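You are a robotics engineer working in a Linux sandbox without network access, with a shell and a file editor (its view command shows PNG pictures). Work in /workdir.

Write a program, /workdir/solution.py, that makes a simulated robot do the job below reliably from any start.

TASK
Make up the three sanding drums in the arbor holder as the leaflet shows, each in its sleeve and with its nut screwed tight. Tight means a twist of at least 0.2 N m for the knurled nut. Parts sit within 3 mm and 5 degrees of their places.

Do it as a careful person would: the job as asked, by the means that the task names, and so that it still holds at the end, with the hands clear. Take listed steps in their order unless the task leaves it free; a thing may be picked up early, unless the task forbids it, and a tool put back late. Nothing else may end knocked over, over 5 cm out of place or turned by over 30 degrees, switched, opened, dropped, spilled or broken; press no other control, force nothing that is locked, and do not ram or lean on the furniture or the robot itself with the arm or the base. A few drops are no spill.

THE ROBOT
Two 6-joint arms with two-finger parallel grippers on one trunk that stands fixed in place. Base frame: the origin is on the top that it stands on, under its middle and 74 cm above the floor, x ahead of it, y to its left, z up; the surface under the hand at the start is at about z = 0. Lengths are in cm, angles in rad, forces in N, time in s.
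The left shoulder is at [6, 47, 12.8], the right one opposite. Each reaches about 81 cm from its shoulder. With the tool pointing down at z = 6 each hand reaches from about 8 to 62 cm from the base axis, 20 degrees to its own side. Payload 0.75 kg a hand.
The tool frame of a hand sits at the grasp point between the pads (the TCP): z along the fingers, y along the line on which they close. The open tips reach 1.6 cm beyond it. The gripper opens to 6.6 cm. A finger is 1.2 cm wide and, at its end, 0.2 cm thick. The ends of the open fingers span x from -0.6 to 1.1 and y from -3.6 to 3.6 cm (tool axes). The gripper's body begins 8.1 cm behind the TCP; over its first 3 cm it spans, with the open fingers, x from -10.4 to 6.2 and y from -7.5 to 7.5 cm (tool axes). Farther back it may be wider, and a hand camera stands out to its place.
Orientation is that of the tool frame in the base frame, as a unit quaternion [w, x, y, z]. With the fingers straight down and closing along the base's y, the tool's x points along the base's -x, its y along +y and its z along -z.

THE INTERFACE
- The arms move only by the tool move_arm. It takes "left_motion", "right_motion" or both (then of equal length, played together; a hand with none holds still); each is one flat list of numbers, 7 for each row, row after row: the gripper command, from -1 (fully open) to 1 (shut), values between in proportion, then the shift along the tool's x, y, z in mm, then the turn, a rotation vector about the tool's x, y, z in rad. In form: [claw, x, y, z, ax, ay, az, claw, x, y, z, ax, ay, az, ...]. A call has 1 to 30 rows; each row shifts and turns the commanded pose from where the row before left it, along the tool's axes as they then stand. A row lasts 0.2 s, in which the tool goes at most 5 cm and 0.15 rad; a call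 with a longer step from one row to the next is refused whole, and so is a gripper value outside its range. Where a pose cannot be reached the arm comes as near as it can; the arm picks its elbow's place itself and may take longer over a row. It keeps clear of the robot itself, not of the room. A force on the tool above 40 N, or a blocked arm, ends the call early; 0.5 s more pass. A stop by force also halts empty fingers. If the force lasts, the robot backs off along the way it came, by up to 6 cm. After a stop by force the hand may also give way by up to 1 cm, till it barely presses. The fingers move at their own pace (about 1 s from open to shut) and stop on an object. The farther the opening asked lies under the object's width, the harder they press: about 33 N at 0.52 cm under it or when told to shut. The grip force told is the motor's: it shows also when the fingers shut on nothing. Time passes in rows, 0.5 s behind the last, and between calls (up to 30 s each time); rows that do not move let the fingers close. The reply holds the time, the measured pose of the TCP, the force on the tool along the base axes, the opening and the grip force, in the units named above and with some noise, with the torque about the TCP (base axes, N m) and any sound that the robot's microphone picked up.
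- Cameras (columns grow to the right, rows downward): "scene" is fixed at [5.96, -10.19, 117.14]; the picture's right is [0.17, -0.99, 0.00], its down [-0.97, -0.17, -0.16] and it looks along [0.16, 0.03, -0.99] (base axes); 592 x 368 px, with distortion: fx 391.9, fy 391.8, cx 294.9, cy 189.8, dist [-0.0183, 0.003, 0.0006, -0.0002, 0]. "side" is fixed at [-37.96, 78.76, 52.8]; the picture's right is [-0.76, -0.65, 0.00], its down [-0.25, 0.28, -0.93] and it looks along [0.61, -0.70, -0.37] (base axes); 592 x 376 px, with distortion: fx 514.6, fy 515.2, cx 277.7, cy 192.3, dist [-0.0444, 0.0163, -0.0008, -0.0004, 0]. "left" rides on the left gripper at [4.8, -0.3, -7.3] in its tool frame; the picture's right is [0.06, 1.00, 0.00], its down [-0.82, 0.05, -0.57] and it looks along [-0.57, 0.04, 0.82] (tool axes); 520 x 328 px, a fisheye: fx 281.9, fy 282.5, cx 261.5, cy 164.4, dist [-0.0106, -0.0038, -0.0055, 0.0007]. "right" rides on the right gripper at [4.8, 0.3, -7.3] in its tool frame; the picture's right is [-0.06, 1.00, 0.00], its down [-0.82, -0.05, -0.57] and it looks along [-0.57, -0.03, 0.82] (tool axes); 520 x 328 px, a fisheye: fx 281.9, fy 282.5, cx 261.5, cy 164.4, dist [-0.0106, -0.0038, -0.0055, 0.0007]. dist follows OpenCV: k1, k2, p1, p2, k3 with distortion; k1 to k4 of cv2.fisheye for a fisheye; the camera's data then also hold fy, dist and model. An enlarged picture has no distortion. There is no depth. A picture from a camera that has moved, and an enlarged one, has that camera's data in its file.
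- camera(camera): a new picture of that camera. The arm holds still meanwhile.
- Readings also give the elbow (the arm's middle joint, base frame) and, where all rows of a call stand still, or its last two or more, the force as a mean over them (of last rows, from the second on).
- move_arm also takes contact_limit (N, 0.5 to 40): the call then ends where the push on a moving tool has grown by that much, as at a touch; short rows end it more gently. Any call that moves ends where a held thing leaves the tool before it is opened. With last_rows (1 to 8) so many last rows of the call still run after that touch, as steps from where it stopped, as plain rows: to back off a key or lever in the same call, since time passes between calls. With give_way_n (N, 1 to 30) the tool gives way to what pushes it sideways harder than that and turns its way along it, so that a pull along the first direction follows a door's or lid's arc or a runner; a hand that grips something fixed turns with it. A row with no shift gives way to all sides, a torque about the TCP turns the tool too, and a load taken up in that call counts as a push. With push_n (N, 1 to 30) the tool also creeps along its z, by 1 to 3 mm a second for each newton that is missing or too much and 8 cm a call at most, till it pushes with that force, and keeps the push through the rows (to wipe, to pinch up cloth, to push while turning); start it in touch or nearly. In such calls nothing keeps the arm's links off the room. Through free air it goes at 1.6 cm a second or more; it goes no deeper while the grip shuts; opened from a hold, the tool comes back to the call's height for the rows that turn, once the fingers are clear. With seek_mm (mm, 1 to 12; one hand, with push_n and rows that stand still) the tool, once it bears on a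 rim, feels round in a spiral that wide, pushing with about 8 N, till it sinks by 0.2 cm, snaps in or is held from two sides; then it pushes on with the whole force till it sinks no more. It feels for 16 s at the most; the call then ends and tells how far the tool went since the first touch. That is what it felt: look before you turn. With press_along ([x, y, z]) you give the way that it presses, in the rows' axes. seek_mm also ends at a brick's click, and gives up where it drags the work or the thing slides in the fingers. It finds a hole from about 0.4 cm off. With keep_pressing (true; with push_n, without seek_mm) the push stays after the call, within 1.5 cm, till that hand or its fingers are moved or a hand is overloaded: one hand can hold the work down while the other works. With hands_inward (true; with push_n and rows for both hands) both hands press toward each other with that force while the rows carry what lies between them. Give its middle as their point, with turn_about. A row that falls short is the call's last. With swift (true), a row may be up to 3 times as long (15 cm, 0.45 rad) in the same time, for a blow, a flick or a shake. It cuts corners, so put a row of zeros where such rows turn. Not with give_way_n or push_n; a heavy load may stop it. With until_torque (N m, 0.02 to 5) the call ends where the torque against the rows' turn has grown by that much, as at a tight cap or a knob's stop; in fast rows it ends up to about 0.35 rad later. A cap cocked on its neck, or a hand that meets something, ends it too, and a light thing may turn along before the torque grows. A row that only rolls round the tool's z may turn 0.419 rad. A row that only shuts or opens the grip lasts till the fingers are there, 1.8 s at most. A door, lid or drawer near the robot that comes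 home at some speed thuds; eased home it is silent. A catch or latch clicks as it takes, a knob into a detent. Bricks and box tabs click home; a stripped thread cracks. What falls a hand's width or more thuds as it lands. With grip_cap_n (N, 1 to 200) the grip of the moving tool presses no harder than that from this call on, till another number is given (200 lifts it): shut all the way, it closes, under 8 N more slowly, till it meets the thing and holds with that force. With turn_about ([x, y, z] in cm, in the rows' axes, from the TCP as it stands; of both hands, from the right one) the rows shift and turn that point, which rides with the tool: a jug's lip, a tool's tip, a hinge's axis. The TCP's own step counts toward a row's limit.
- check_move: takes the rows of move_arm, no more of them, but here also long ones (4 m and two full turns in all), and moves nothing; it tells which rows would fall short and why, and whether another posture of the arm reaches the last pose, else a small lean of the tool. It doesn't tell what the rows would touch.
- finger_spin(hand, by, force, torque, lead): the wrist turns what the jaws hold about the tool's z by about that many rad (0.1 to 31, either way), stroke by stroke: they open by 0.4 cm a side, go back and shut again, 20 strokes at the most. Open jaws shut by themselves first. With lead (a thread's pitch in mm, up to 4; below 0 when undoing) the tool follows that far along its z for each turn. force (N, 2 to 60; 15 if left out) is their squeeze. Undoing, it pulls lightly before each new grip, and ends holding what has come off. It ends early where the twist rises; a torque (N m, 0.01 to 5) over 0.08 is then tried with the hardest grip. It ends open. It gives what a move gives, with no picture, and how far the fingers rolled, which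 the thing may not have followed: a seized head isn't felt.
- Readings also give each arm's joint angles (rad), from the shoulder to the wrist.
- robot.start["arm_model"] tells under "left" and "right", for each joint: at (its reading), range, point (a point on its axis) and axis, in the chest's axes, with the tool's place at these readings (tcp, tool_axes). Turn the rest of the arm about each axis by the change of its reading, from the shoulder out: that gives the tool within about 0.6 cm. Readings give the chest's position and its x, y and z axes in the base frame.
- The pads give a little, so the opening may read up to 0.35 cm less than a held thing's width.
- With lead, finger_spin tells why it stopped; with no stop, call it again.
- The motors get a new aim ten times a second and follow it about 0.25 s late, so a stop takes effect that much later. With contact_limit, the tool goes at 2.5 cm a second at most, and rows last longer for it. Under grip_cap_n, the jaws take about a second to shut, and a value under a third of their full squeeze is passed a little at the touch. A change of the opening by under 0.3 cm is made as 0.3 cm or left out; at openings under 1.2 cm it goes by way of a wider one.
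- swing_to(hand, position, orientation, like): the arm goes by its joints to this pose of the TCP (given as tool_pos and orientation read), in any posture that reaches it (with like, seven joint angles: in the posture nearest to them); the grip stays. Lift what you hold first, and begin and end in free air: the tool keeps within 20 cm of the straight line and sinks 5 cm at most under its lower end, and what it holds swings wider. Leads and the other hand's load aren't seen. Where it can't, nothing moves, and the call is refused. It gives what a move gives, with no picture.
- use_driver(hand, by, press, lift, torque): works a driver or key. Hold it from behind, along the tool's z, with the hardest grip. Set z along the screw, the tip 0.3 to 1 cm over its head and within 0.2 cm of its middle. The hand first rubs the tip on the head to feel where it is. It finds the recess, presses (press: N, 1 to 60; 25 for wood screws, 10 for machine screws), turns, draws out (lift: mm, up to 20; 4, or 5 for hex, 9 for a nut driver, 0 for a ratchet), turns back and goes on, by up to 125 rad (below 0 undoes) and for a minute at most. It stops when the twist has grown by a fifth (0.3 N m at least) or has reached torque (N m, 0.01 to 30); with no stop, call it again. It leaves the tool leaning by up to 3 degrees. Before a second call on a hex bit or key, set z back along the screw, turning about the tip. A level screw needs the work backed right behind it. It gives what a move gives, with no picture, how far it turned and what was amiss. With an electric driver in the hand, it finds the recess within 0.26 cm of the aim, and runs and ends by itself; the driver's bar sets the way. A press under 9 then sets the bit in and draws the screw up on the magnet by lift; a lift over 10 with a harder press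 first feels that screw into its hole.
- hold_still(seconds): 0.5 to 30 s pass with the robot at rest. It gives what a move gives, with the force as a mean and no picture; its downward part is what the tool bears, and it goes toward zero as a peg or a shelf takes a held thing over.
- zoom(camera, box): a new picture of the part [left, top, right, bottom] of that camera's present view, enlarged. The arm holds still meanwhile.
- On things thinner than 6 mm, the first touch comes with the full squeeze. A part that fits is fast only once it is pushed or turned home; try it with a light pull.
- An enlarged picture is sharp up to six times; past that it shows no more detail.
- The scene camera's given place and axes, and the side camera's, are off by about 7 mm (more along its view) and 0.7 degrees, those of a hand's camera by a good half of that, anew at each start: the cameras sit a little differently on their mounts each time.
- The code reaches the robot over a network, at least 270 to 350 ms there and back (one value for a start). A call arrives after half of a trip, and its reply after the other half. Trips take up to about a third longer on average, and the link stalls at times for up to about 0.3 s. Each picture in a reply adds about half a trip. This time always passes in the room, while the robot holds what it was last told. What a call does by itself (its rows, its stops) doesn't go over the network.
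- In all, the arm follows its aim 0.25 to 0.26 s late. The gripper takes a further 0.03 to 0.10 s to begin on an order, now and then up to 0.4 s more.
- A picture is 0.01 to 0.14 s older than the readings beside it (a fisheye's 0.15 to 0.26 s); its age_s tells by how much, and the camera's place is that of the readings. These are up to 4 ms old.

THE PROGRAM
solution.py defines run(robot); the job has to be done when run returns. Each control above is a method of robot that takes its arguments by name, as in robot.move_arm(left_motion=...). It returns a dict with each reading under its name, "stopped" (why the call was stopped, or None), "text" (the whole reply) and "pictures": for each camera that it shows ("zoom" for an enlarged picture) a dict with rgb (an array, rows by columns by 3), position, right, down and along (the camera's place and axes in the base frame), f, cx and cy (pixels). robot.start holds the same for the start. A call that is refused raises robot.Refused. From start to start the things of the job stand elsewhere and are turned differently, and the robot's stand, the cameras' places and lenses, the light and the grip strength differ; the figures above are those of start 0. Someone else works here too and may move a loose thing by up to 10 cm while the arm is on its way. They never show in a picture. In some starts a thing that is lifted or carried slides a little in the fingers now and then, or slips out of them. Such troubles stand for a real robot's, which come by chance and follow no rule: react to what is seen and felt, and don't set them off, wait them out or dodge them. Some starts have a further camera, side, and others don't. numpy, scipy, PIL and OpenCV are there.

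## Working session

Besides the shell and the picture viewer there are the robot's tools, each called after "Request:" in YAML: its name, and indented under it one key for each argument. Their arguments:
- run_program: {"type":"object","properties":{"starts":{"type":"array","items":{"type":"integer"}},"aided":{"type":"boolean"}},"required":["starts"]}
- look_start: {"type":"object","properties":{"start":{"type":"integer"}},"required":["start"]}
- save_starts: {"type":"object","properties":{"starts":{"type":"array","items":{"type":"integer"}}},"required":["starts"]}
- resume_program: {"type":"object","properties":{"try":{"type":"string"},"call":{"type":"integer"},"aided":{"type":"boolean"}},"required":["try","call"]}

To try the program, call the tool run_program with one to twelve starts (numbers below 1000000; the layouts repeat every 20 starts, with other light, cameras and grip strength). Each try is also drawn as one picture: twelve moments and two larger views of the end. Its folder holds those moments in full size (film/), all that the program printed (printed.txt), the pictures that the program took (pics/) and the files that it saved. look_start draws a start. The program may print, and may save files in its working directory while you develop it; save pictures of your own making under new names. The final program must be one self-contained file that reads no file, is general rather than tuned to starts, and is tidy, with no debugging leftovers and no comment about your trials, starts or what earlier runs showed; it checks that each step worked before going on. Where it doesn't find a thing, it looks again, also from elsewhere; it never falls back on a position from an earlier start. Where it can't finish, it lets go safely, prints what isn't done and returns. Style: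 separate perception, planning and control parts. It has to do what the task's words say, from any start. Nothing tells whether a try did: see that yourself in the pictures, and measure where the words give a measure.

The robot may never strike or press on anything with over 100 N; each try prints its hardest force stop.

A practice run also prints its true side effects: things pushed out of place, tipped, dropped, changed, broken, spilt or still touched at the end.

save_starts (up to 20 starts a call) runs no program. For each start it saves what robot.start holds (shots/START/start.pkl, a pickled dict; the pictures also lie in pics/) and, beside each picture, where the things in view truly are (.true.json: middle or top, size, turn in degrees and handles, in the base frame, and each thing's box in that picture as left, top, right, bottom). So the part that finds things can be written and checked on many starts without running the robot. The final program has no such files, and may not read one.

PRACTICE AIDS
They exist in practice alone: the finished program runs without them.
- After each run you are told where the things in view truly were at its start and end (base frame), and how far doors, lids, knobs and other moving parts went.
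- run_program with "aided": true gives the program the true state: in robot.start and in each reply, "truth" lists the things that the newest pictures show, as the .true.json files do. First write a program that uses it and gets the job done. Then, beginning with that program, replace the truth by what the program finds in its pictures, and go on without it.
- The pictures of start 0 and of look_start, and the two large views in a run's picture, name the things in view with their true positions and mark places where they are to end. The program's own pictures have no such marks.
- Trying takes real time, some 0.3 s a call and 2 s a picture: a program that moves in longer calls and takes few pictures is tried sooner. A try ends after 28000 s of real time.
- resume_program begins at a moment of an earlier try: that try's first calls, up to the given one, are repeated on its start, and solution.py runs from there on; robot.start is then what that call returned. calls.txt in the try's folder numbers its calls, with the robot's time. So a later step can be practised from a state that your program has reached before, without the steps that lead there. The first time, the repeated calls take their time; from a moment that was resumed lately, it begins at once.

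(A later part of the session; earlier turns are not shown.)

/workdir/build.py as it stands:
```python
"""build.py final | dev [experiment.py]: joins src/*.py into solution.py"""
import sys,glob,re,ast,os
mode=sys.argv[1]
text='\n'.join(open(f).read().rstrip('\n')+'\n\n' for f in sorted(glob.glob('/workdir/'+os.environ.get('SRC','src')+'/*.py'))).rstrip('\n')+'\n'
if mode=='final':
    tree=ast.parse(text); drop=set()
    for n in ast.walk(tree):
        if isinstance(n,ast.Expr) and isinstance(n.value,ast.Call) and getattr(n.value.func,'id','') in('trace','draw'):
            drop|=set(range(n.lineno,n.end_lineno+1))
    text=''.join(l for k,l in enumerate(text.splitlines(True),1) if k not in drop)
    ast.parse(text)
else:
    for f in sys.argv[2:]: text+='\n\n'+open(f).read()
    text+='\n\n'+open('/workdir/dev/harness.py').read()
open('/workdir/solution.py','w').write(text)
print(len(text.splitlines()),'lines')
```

```bash
cd /workdir; grep -n "" runs/045_start110/out.txt | sed -n '/\[11[0-9] /,$p' | cut -c1-170 | head -50
```

```text
117:[111 215s] hold arbor [-1.03 -0.59  0.9  -0.26 -0.39  0.  ] 116 290 0.400 gap 0.640
118:[112 215s] hold arbor [ -0.68  -0.91 -35.21  -0.39  -0.28  -0.  ] 393 411 0.956 gap 0.640
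119:[115 243s]    lower [ -0.46   0.09 -19.14] F [0.6 0.3 1. ]
120:[116 244s]    lower [ -0.43   0.87 -21.39] F [ 0.2 -1.2  1.3]
121:[117 245s]    lower [ -0.33   0.76 -23.83] F [-0.2 -0.9  1.2]
122:[118 246s]    lower [ -0.48   1.07 -26.79] F [-0.3 -0.9  1.6]
123:[118 246s] TROUBLE the arbor has slid in the fingers 
124:[122 252s]    way 1 0.000
125:[137 258s] blobs []
126:[138 266s]    way 1 0.000
127:[140 271s]    berthed [0.78 0.21 0.23 0.  ]
128:[140 271s] inspected [14.54 12.08  2.  ] 0.780 arbor <[14.66 11.93  0.69] tilt 0.6 yaw -0>
129:[140 271s] ===== arbor medium right 0.350 0.277
130:[140 271s]    way 1 0.000
131:[142 280s]    way 1 0.000
132:[145 288s] sight arbor <[14.55  6.53  0.45] tilt 0.2 yaw 1> moved [-0.09  0.03  0.05] 432 462
133:[146 290s]   settle 1 [0.04 1.01 3.07]
134:[147 290s] sight arbor <[14.58  6.57  0.46] tilt 0.2 yaw 1> moved [0.02 0.05 0.01] 383 402
135:[151 297s]   settle 3 [-0.11  0.24 -0.71]
136:[152 299s] gap 0.690 width 0.800
137:[154 301s] hold arbor [ 0.15 -0.12  0.67 -0.13  0.02 -0.  ] 298 306 0.974 gap 0.690
138:[154 301s]    turn -4.500 0.767 0.348
139:[154 301s]    way 2 0.000
140:[156 305s] hold arbor [ 0.02  0.04  0.1   0.04 -0.13 -0.  ] 287 306 0.938 gap 0.690
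141:[156 305s]    turn -1.500 1.028 0.419
142:[157 305s]   holder 0.070 [-0.35  0.29  0.04  0.09  0.06 -0.01] 173 181
143:[161 312s]   settle 4 [ 0.73 -1.06  0.08]
144:[162 314s]    lower [ 0.32 -1.44  6.6 ] F [ 0.7 -0.3  0.5]
145:[163 315s]    lower [-0.67 -1.49  1.86] F [-0.5 -1.7 -0.3]
146:[164 316s]    lower [-0.13 -0.29 -0.44] F [0.5 1.2 1.6]
147:[165 317s]    lower [-0.23  0.77 -2.62] F [ 2.  -0.2  2.2]
148:[166 318s]    lower [-0.37  0.81 -5.24] F [ 0.8 -0.3  1.9]
149:[167 319s]    lower [ -0.54   0.76 -12.87] F [1.1 0.4 1.2]
150:[168 320s]    lower [ -0.62   0.76 -22.07] F [0.2 1.1 3.1]
151:[169 321s]    lower [ -0.31   1.04 -23.17] F [1.4 0.3 4. ]
152:[170 321s] hold arbor [-0.09  0.03 -0.23  0.06  0.2  -0.  ] 278 304 0.914 gap 0.690
153:[170 321s] left 0.060
154:[174 327s] seated medium arbor [ 0.13  1.06  0.25  0.03  0.2  -0.  ] 345 385
155:[174 327s] ===== arbor small right 0.350 0.318
156:[174 327s]    way 1 0.000
157:[177 332s] sight arbor <[14.54 12.03  0.45] tilt 0.2 yaw -0> moved [-0.12  0.1  -0.23] 431 457
158:[178 334s]   settle 1 [-1.23  0.11 -1.18]
159:[179 334s] sight arbor <[14.57 12.03  0.43] tilt 0.2 yaw -0> moved [ 0.03  0.01 -0.02] 407 427
160:[181 338s]   settle 1 [-0.09  0.86  0.14]
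161:[182 340s] gap 0.690 width 0.800
162:[184 343s] hold arbor [ 0.76  0.1   0.8   0.15 -0.01 -0.  ] 294 301 0.977 gap 0.690
163:[184 343s]    turn -19.500 0.784 0.396
164:[184 343s]    way 2 0.000
165:[186 347s] hold arbor [ 0.04 -0.03  0.   -0.01 -0.06  0.  ] 277 301 0.920 gap 0.690
166:[186 347s]    turn -19.500 1.183 0.569
```

```bash
cd /workdir; cp -r src src_045; python3 build.py final; python3 dev/lint.py | grep -v "unused local"; grep -nE "trace|draw\(|_tb|truth|open\(|pickle" solution.py; awk 'length>122' solution.py | head; python3 -c "import solution"; sed -n 1,520p solution.py
```

```text
2382 lines
stored, never read: set()
unknown attrs: {'Refused', 'move_arm', 'zoom', 'append', 'copy', 'max', 'items', 'T', 'swing_to'}
long lines: []
1717:    def withdraw(self):
1801:        doubt = math.sqrt(np.trace(spread[:3, :3]) + 100 * np.trace(spread[3:, 3:]))
2346:    def withdraw(self):
2349:                hand.withdraw()
2364:                self.withdraw()
"""Makes up three sanding drums in the arbor holder: arbors, drums, sleeves, nuts.

Lengths are in cm and angles in rad.  The world frame is the base frame as the scene camera
sees it; each arm is calibrated against the holder, which is screwed to the table.
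"""
import itertools
import math
from collections import Counter
from contextlib import suppress
from dataclasses import dataclass, field, replace

import cv2
import numpy as np
from scipy.optimize import least_squares
from scipy.spatial import ConvexHull
from scipy.spatial.transform import Rotation

# ======================================================================================
# Geometry
# ======================================================================================

UP = np.array([0.0, 0.0, 1.0])
SIDES = ('left', 'right')


def rot_x(angle):
    c, s = math.cos(angle), math.sin(angle)
    return np.array([[1, 0, 0], [0, c, -s], [0, s, c]])


def rot_y(angle):
    c, s = math.cos(angle), math.sin(angle)
    return np.array([[c, 0, s], [0, 1, 0], [-s, 0, c]])


def rot_z(angle):
    c, s = math.cos(angle), math.sin(angle)
    return np.array([[c, -s, 0], [s, c, 0], [0, 0, 1]])


def from_rotvec(vector):
    return cv2.Rodrigues(np.array(vector, float))[0]


def to_rotvec(matrix):
    return Rotation.from_matrix(matrix).as_rotvec()


def unit(vectors):
    return vectors / (np.linalg.norm(vectors, axis=-1, keepdims=True) + 1e-12)


def wrap(angle, period=2 * math.pi):
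    return (angle + period / 2) % period - period / 2


def span(half_width, step):
    """Evenly spaced values from -half_width to half_width, zero among them."""
    count = int(round(half_width / step))
    return np.arange(-count, count + 1) * step


class Pose:
    """A rigid transform: position p and axes R."""

    def __init__(self, p=(0, 0, 0), R=None):
        self.p = np.array(p, float)
        self.R = np.eye(3) if R is None else R

    def __matmul__(self, other):
        return Pose(self.p + self.R @ other.p, self.R @ other.R)

    def inverse(self):
        return Pose(-self.p @ self.R, self.R.T)

    def outer(self, points):
        """Points of this frame, given in the parent frame."""
        return np.asarray(points, float) @ self.R.T + self.p

    def inner(self, points):
        """Points of the parent frame, given in this frame."""
        return (np.asarray(points, float) - self.p) @ self.R

    def shifted(self, shift):
        return Pose(self.p + shift, self.R)

    def raised(self, height):
        return self.shifted(UP * height)

    def nudged(self, step):
        """Moved by a shift and a rotation vector, both along its own axes."""
        return self @ Pose(step[:3], from_rotvec(step[3:]))

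    def step_to(self, other):
        """The nudge that leads to another pose."""
        return np.r_[self.inner(other.p), to_rotvec(self.R.T @ other.R)]

    def towards(self, other, share):
        return self.nudged(self.step_to(other) * share)

    @property
    def yaw(self):
        return math.atan2(-self.R[0, 1], self.R[1, 1])

    @property
    def tilt(self):
        return math.acos(min(1.0, max(-1.0, self.R[2, 2])))


class Trouble(Exception):
    """A step did not work out."""


class Impasse(Exception):
    """The job can't go on."""


def flat_pose(x, y, z=0.0, yaw=0.0):
    return Pose((x, y, z), rot_z(yaw))


def turned_to(pose, yaw):
    """The same place and axis, turned about that axis till its y lies as that of a level frame at this yaw."""
    axis = pose.R[:, 2]
    x = unit(np.cross(rot_z(yaw)[:, 1], axis))
    return Pose(pose.p, np.array([x, np.cross(axis, x), axis]).T)


def hand_down(yaw, pitch=0.0):
    """Tool axes with the fingers down; a pitch leans the fingers away from the camera's side."""
    return rot_z(yaw) @ np.diag([-1.0, 1.0, -1.0]) @ rot_y(-pitch)


# ======================================================================================
# Shapes of the things
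# ======================================================================================

ANY_EDGE, WOOD_EDGE, HOLE_EDGE = range(3)


@dataclass
class Outline:
    """Sample points on the edges of a shape, with the way along and out of each edge."""
    points: np.ndarray
    along: np.ndarray
    outward: np.ndarray
    cue: np.ndarray

    def __getitem__(self, keep):
        return Outline(self.points[keep], self.along[keep], self.outward[keep], self.cue[keep])


def join(outlines):
    return Outline(*(np.concatenate([getattr(outline, name) for outline in outlines])
                     for name in ('points', 'along', 'outward', 'cue')))


def line_edge(start, end, outward, spacing, cue=ANY_EDGE, trim=0.0):
    start, end = np.array(start, float), np.array(end, float)
    count = max(2, int(np.linalg.norm(end - start) / spacing))
    share = trim + (1 - 2 * trim) * (np.arange(count) + 0.5) / count
    return Outline(start + share[:, None] * (end - start), np.tile(unit(end - start), (count, 1)),
                   np.tile(np.array(outward, float), (count, 1)), np.full(count, cue))


def ring_edge(radius, height, spacing, cue=ANY_EDGE):
    count = max(16, int(2 * math.pi * radius / spacing))
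    angle = np.arange(count) * 2 * math.pi / count
    out = np.c_[np.cos(angle), np.sin(angle), np.zeros(count)]
    return Outline(out * radius + UP * height, np.cross(UP, out), out, np.full(count, cue))


def hexagon(apothem, height, turn=0.0):
    """Corners of a hexagon; unturned, a corner lies on the x axis."""
    angle = turn + np.arange(7) * math.pi / 3
    radius = apothem / math.cos(math.pi / 6)
    return np.c_[radius * np.cos(angle), radius * np.sin(angle), np.full(7, height)]


class Block:
    """A wooden block, perhaps with hexagonal holes in its top."""

    def __init__(self, low, high, holes=(), apothem=0.0):
        self.low, self.high = np.array(low, float), np.array(high, float)
        self.holes, self.apothem = holes, apothem
        self.spacing = 0.25
        self.hides = Hull(np.array(list(itertools.product(*zip(low, high))))).hides

    def outline(self, eye):
        edges = []
        for axis, sides in itertools.product(range(3), itertools.product((0, 1), repeat=2)):
            start, outward, facing = self.low.copy(), np.zeros(3), []
            for other, side in zip([k for k in range(3) if k != axis], sides):
                start[other] = (self.low, self.high)[side][other]
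                outward[other] = 2 * side - 1
                facing.append((eye[other] - start[other]) * outward[other] > 0)
            if facing[0] != facing[1]:
                end = start.copy()
                end[axis] = self.high[axis]
                edges.append(line_edge(start, end, outward, self.spacing, WOOD_EDGE))
        for y in self.holes:
            corners = hexagon(self.apothem, 0.0)
            for a, b in zip(corners[:-1], corners[1:]):
                centre = np.array([0, y, self.high[2]])
                edges.append(line_edge(centre + a, centre + b, a + b, 0.2, HOLE_EDGE, 0.15))
        return join(edges)

    def distance(self, points):
        beyond = np.maximum(self.low - points, points - self.high)
        return np.linalg.norm(np.maximum(beyond, 0), axis=-1) + np.minimum(beyond.max(-1), 0)


class Turned:
    """A solid of revolution about z, with its foot at z = 0.

    profile: (height, radius) from the foot up; bore: the radius of a hole through it;
    rings: the (height, radius) of edges that show; under: of those that show from below alone;
    walls: (from, to, radius) of outlines that show; roughness: how wavy its edges are;
    bevel: two rings so close that they may show as one, and so count half each.
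    """

    def __init__(self, profile, bore=-1.0, rings=(), under=(), walls=(), spacing=0.1, roughness=0.0, bevel=()):
        self.heights, self.radii = np.array(profile, float).T
        self.bore, self.rings, self.under, self.walls, self.bevel = bore, [*rings, *bevel], under, walls, bevel
        self.spacing, self.roughness = spacing, roughness
        self.height, self.radius = self.heights[-1], self.radii.max()
        self.middle = UP * self.height / 2
        self.surface = np.array([rot_z(k * math.pi / 4) @ (r, 0, z) for k in range(8) for z, r in profile])

    def resting(self, tilt):
        """The pose in which it rests on z = 0 at a tilt, with its middle over the origin."""
        pose = Pose(R=rot_y(tilt)) @ Pose(-self.middle)
        return pose.raised(-pose.outer(self.surface)[:, 2].min())

    def lying(self):
        return min((self.resting(math.pi / 2 + slope) for slope in span(0.15, 0.005)),
                   key=lambda pose: pose.outer(self.middle)[2])

    def outline(self, eye):
        rings = [*self.rings, *(ring for ring in self.under if eye[2] < ring[0])]
        outline = join([ring_edge(radius, height, self.spacing * (2 if (height, radius) in self.bevel else 1))
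                        for height, radius in rings] + self.straight_edges(eye))
        return outline[~self.hides(eye, outline.points)]

    def straight_edges(self, eye):
        edges, bearing, away = [], math.atan2(eye[1], eye[0]), math.hypot(eye[0], eye[1])
        for (low, high, radius), side in itertools.product(self.walls, (-1, 1)):
            if away > radius * 1.05:
                out = rot_z(bearing + side * math.acos(radius / away))[:, 0]
                edges.append(line_edge(out * radius + UP * low, out * radius + UP * high, out,
                                       self.spacing))
        return edges

    def hides(self, eye, points, margin=-0.02):
        """Which of the points lie behind the solid, seen from the eye."""
        way = unit(eye - points)
        middle = np.maximum(np.sum((self.middle - points) * way, axis=1), 0)
        extent = math.hypot(self.height / 2, self.radius) + max(0.3, margin)
        near = np.linalg.norm(points + middle[:, None] * way - self.middle, axis=1) < extent + margin
        if near.any():
            first, last = np.maximum(middle[near, None] - extent, 0.05), middle[near, None] + extent
            travel = first + np.linspace(0, 1, 90) ** 1.5 * (last - first)
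            probes = points[near, None] + travel[..., None] * way[near, None]
            z, r = probes[..., 2], np.hypot(probes[..., 0], probes[..., 1])
            near[near.copy()] = np.any((z > -margin) & (z < self.height + margin) & (r > self.bore - margin)
                                       & (r < np.interp(z, self.heights, self.radii) + margin), axis=1)
        return near

    def distance(self, points):
        radial = np.hypot(points[..., 0], points[..., 1]) - self.radius
        axial = np.maximum(-points[..., 2], points[..., 2] - self.height)
        return (np.hypot(np.maximum(radial, 0), np.maximum(axial, 0))
                + np.minimum(np.maximum(radial, axial), 0))


@dataclass
class Ball:
    centre: tuple
    radius: float

    def distance(self, points):
        return np.linalg.norm(points - self.centre, axis=-1) - self.radius


class Squashed:
    """A soft turned part, pressed oval along its y to this share of its width."""

    def __init__(self, shape, share):
        self.shape, self.height, self.roughness = shape, shape.height, shape.roughness
        self.scale = np.array([1.0, share, 1.0])

    def outline(self, eye):
        outline = self.shape.outline(eye / self.scale)
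        outline.points *= self.scale
        outline.along *= self.scale
        return outline


class Shank:
    """The hexagonal foot of an arbor, which alone shows how the arbor is turned."""

    @staticmethod
    def outline(eye):
        corners, edges = hexagon(SHANK_APOTHEM, SHANK_BEVEL), []
        normals = unit((corners[:-1] + corners[1:]) * (1, 1, 0))
        facing = normals @ eye >= min(SHANK_APOTHEM, (normals @ eye).max())
        for k, corner in enumerate(corners[:-1]):
            if facing[k] or facing[k - 1]:
                edges.append(line_edge(corner, corner + UP * (SHANK - SHANK_BEVEL), corner * (1, 1, 0), 0.06))
            if facing[k]:
                edges.append(line_edge(corner, corners[k + 1], normals[k], 0.025, trim=0.1))
        outline = join(edges)
        return outline[~ARBOR.hides(eye, outline.points, 0.03)]


class Hull:
    """The convex hull of some points."""

    def __init__(self, points):
        faces = ConvexHull(points).equations
        self.normals, self.offsets = faces[:, :3], faces[:, 3]

    def hides(self, eye, points, margin):
        start = points @ self.normals.T + self.offsets - margin
        change = (eye - points) @ self.normals.T
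        crossing = -start / np.where(np.abs(change) < 1e-9, 1e-9, change)
        entry = np.where(change < 0, crossing, 0).max(axis=1)
        return np.maximum(entry, 0) < np.where(change >= 0, crossing, 1).min(axis=1)


KINDS = ('arbor', 'drum', 'sleeve', 'nut')
SIZES = ('small', 'medium', 'large')
HOLDER_TOP = 3.16
HOLES = dict(zip(SIZES, (9.5, 0.0, -9.5)))
HOLDER = Block((-5.1, -14, 0.06), (3.9, 14, HOLDER_TOP), tuple(HOLES.values()), 0.522)
LUGS = Block((-1.8, -16.2, 0), (0.6, 16.2, 0.4))
RACK = Block((-1.8, -8, 0), (1.8, 8, 2.8))
RACK_SLOTS = [Pose((0, y, 0.4)) for y in (5.5, 0.0, -5.5)]
LEAFLET = Block((0, -21, 0), (8, 21, 29.8))
LEAFLET_LEAN = 0.47

SHANK, SHANK_APOTHEM, SHANK_BEVEL = 2.4, 0.5, 0.2
COLLAR_TOP, ARBOR_HEIGHT, SHAFT_RADIUS = 2.7, 9.2, 0.4
DRUM_HEIGHT, FLANGE, SLEEVE_HEIGHT, NUT_HEIGHT = 5.3, 0.2, 5.0, 1.4
DRUM_RADII = dict(zip(SIZES, (1.25, 1.9, 2.5)))


def drum_shape(radius):
    flange, shoulder, top, bore = radius + 0.245, DRUM_HEIGHT - 0.3, radius - 0.2, 0.44
    return Turned([(0, flange), (FLANGE, flange), (FLANGE, radius), (shoulder, radius), (DRUM_HEIGHT, top)], bore,
                  [(FLANGE, flange), (FLANGE, radius), (shoulder, radius), (DRUM_HEIGHT, top), (DRUM_HEIGHT, bore)],
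                  [(0, flange), (0, bore)], [(FLANGE, shoulder, radius)], 0.1)


def sleeve_shape(radius):
    inner, outer = radius + 0.04, radius + 0.247
    return Turned([(0, outer), (SLEEVE_HEIGHT, outer)], inner,
                  [(0, outer), (SLEEVE_HEIGHT, outer), (SLEEVE_HEIGHT, inner)],
                  [(0, inner)], [(0, SLEEVE_HEIGHT, outer)], 0.12)


ARBOR = Turned([(0, 0.4), (SHANK_BEVEL, 0.48), (SHANK, 0.48), (SHANK, 1.1), (2.66, 1.1), (2.66, SHAFT_RADIUS),
                (8.92, SHAFT_RADIUS), (9.04, 0.31), (ARBOR_HEIGHT, 0.3)], -1.0,
               [(2.67, 1.095), (COLLAR_TOP, SHAFT_RADIUS), (7.757, SHAFT_RADIUS), (ARBOR_HEIGHT, 0.3)],
               [(SHANK, 1.095)], [(COLLAR_TOP, 8.9, SHAFT_RADIUS)], 0.05)
DRUMS = {size: drum_shape(radius) for size, radius in DRUM_RADII.items()}
SLEEVES = {size: sleeve_shape(radius) for size, radius in DRUM_RADII.items()}
NUT = Turned([(0, 0.95), (0.4, 0.95), (0.4, 1.3), (1.33, 1.3), (NUT_HEIGHT, 1.23)], 0.435,
             [(0, 0.95), (0.4, 1.31), (NUT_HEIGHT, 0.435)], [(0, 0.435), (0.4, 0.95)], [(0.4, 1.3, 1.31)],
             0.07, 0.08, [(1.33, 1.3), (NUT_HEIGHT, 1.23)])
CORES = {SLEEVES[size]: DRUMS[size] for size in SIZES}

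# How far a part goes in or on, from where it meets what takes it; a nut, till it rests on its thread.
LEAD_IN = {'arbor': SHANK, 'drum': ARBOR_HEIGHT - COLLAR_TOP, 'sleeve': DRUM_HEIGHT - FLANGE, 'nut': 0.48}
THREAD_START, THREAD_LEAD = 0.72, 0.125
SEAT_PLAY, TABLE_PLAY = 0.25, 0.7     # how far over its place a part may seem to be when it is down

MAST = (Turned([(0, 5.2), (5, 5.2)]), Turned([(0, 4.2), (70, 4.2)]))
ARM_BASE = Ball(UP * 5.5, 12.2)     # the robot keeps its hand out of this, round the arm's foot

# The gripper in its tool frame.  A finger, by sections: z, x from, x to, inner face, outer face.
FULL_GAP, FINGERTIPS = 6.6, (0.28, 0, 1.2)
FINGER = np.array([(1.6, -0.2, 0.8, 0, 0.2), (0, -0.5, 1.1, 0.08, 0.9), (-1.5, -0.8, 1.5, 0.16, 1.6),
                   (-4, -1.6, 2.3, 0.35, 2.8), (-6.4, -2.6, 2.6, 0.8, 2.8), (-8.1, -2.6, 2.6, 0.8, 2.8)])
GRIPPER_BLOCKS = [((-2.6, -7.5, -11.5), (2.6, 7.5, -8.1)), ((-10.4, -2.8, -15.5), (-2.6, 2.8, -9)),
                  ((2.6, -1.6, -10.5), (6.2, 1.6, -7)), ((-3.5, -3.5, -23), (3.5, 3.5, -11.5))]


def finger_points(gap, side, sections=FINGER):
    return np.array([(x, side * (gap / 2 + y), z) for z, x0, x1, y0, y1 in sections
                     for x in (x0, x1) for y in (y0, y1)])


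def block_points(low, high, spacing=1.8):
    """Points all over the faces of a box."""
    ticks = [np.linspace(a, b, int((b - a) / spacing) + 2) for a, b in zip(low, high)]
    points = np.stack(np.meshgrid(*ticks), axis=-1).reshape(-1, 3)
    return points[np.any(np.isclose(points, low) | np.isclose(points, high), axis=1)]


@dataclass(eq=False)
class Part:
    """A part of the sets; the pose is that of the middle of its foot, or None while it is missing."""
    kind: str
    size: str
    shape: Turned
    pose: Pose = None
    fitted: bool = False
    tight: bool = False
    last_places: tuple = ()
    mishaps: list = field(default_factory=list)

    def __str__(self):
        return f'{self.size} {self.kind}'.strip()

    @property
    def fallen(self):
        return self.pose is not None and self.pose.tilt > 0.5

    def lose(self, *places):
        self.pose, self.last_places, self.fitted = None, places, False
        if self.kind in ('arbor', 'nut'):
            self.size = ''


@dataclass
class Berth:
    """A place for a part: its pose there, how deep it goes in or on, and the set that it then belongs to."""
    pose: Pose
    depth: float = 0.0
    size: str = ''

    def height_of(self, pose):
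        return pose.p[2] - self.pose.p[2]

    def has(self, pose):
        """Whether a part at this pose is in the berth."""
        return np.linalg.norm(self.pose.inner(pose.p)[:2]) < 0.5 and -1.0 < self.height_of(pose) < SEAT_PLAY + 0.1


class Bench:
    """What is known to stand on the table."""

    def __init__(self):
        self.furniture, self.mast, self.slots = {}, Pose(), []
        self.parts = [part for size in SIZES for part in (
            Part('arbor', '', ARBOR), Part('drum', size, DRUMS[size]),
            Part('sleeve', size, SLEEVES[size]), Part('nut', '', NUT))]

    @property
    def holder(self):
        return self.furniture[HOLDER]

    def furnish(self, holder, rack, leaflet):
        """Takes in the furniture; the arbors are expected in the rack."""
        self.furniture = {HOLDER: holder, LUGS: holder, RACK: rack, LEAFLET: leaflet}
        self.slots = [Berth(rack @ slot, SHANK) for slot in RACK_SLOTS]
        for arbor, slot in zip([part for part in self.parts if part.kind == 'arbor'], self.slots):
            arbor.pose = slot.pose

    def note(self, part, pose):
        """Takes in where a part was seen; one that is on its seat is fitted."""
        for berth in self.berths(part):
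            if berth.has(pose) and berth.size:
                part.size, part.fitted, part.mishaps = berth.size, True, []
            elif berth.has(pose):
                berth.pose = Pose(pose.p)
        part.pose = pose

    def missing(self):
        return [part for part in self.parts if part.pose is None]

    def blocks(self):
        return [(block, self.furniture[block]) for block in (HOLDER, RACK)]

    def solids(self, without=()):
        return (list(self.furniture.items()) + [(shape, self.mast) for shape in MAST]
                + [(part.shape, part.pose) for part in self.parts if part.pose and part not in without])

    def clearance(self, points, without=()):
        """How far points are from all that stands on the table."""
        return np.min([shape.distance(pose.inner(points)) for shape, pose in self.solids(without)], axis=0)

    def levels(self, place):
        """About how high a part may rest near a place: on the table, on a block, or on top of a set."""
        blocks = [2.6 for block, pose in self.blocks() if block.distance(pose.inner(place)) < 6]
        tops = [part.pose.p[2] + DRUM_HEIGHT for part in self.parts
                if part.fitted and part.kind == 'drum' and np.linalg.norm((part.pose.p - place)[:2]) < 3]
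        return [0.5, *blocks[:1], *tops]

    def depth_of(self, part):
        """How far a part must be lifted to come out of, or off, what it stands in or on."""
        heights = np.arange(0, 9, 0.1)
        return heights[np.argmax(self.clearance(part.pose.p + heights[:, None] * UP, [part]) > 0)]

    def stack(self, size):
        return {part.kind: part for part in self.parts if part.fitted and part.size == size}

    def lacking(self, kind):
        """The sizes whose sets still lack this kind of part."""
        return [size for size in SIZES if kind not in self.stack(size)]

    def seat(self, kind, size):
        """Where a part of the set of this size belongs."""
        if kind == 'arbor':
            return self.holder @ Pose((0, HOLES[size], HOLDER_TOP - SHANK))
        height = {'drum': 0.0, 'sleeve': FLANGE, 'nut': DRUM_HEIGHT}[kind]
        return self.stack(size)['arbor'].pose @ Pose(UP * (COLLAR_TOP + height))

    def berth(self, kind, size):
        return Berth(self.seat(kind, size).raised(THREAD_START if kind == 'nut' else 0.0), LEAD_IN[kind], size)

    def free_slots(self, part):
        return [slot for slot in self.slots
                if part.kind == 'arbor' and self.clearance(slot.pose.p + UP * 6, [part]) > 1]

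    def berths(self, part):
        """All places off the table that are ready for a part."""
        return self.free_slots(part) + [self.berth(part.kind, size) for size in SIZES if part.size in ('', size)
                                        and len(self.stack(size)) == KINDS.index(part.kind)]
```

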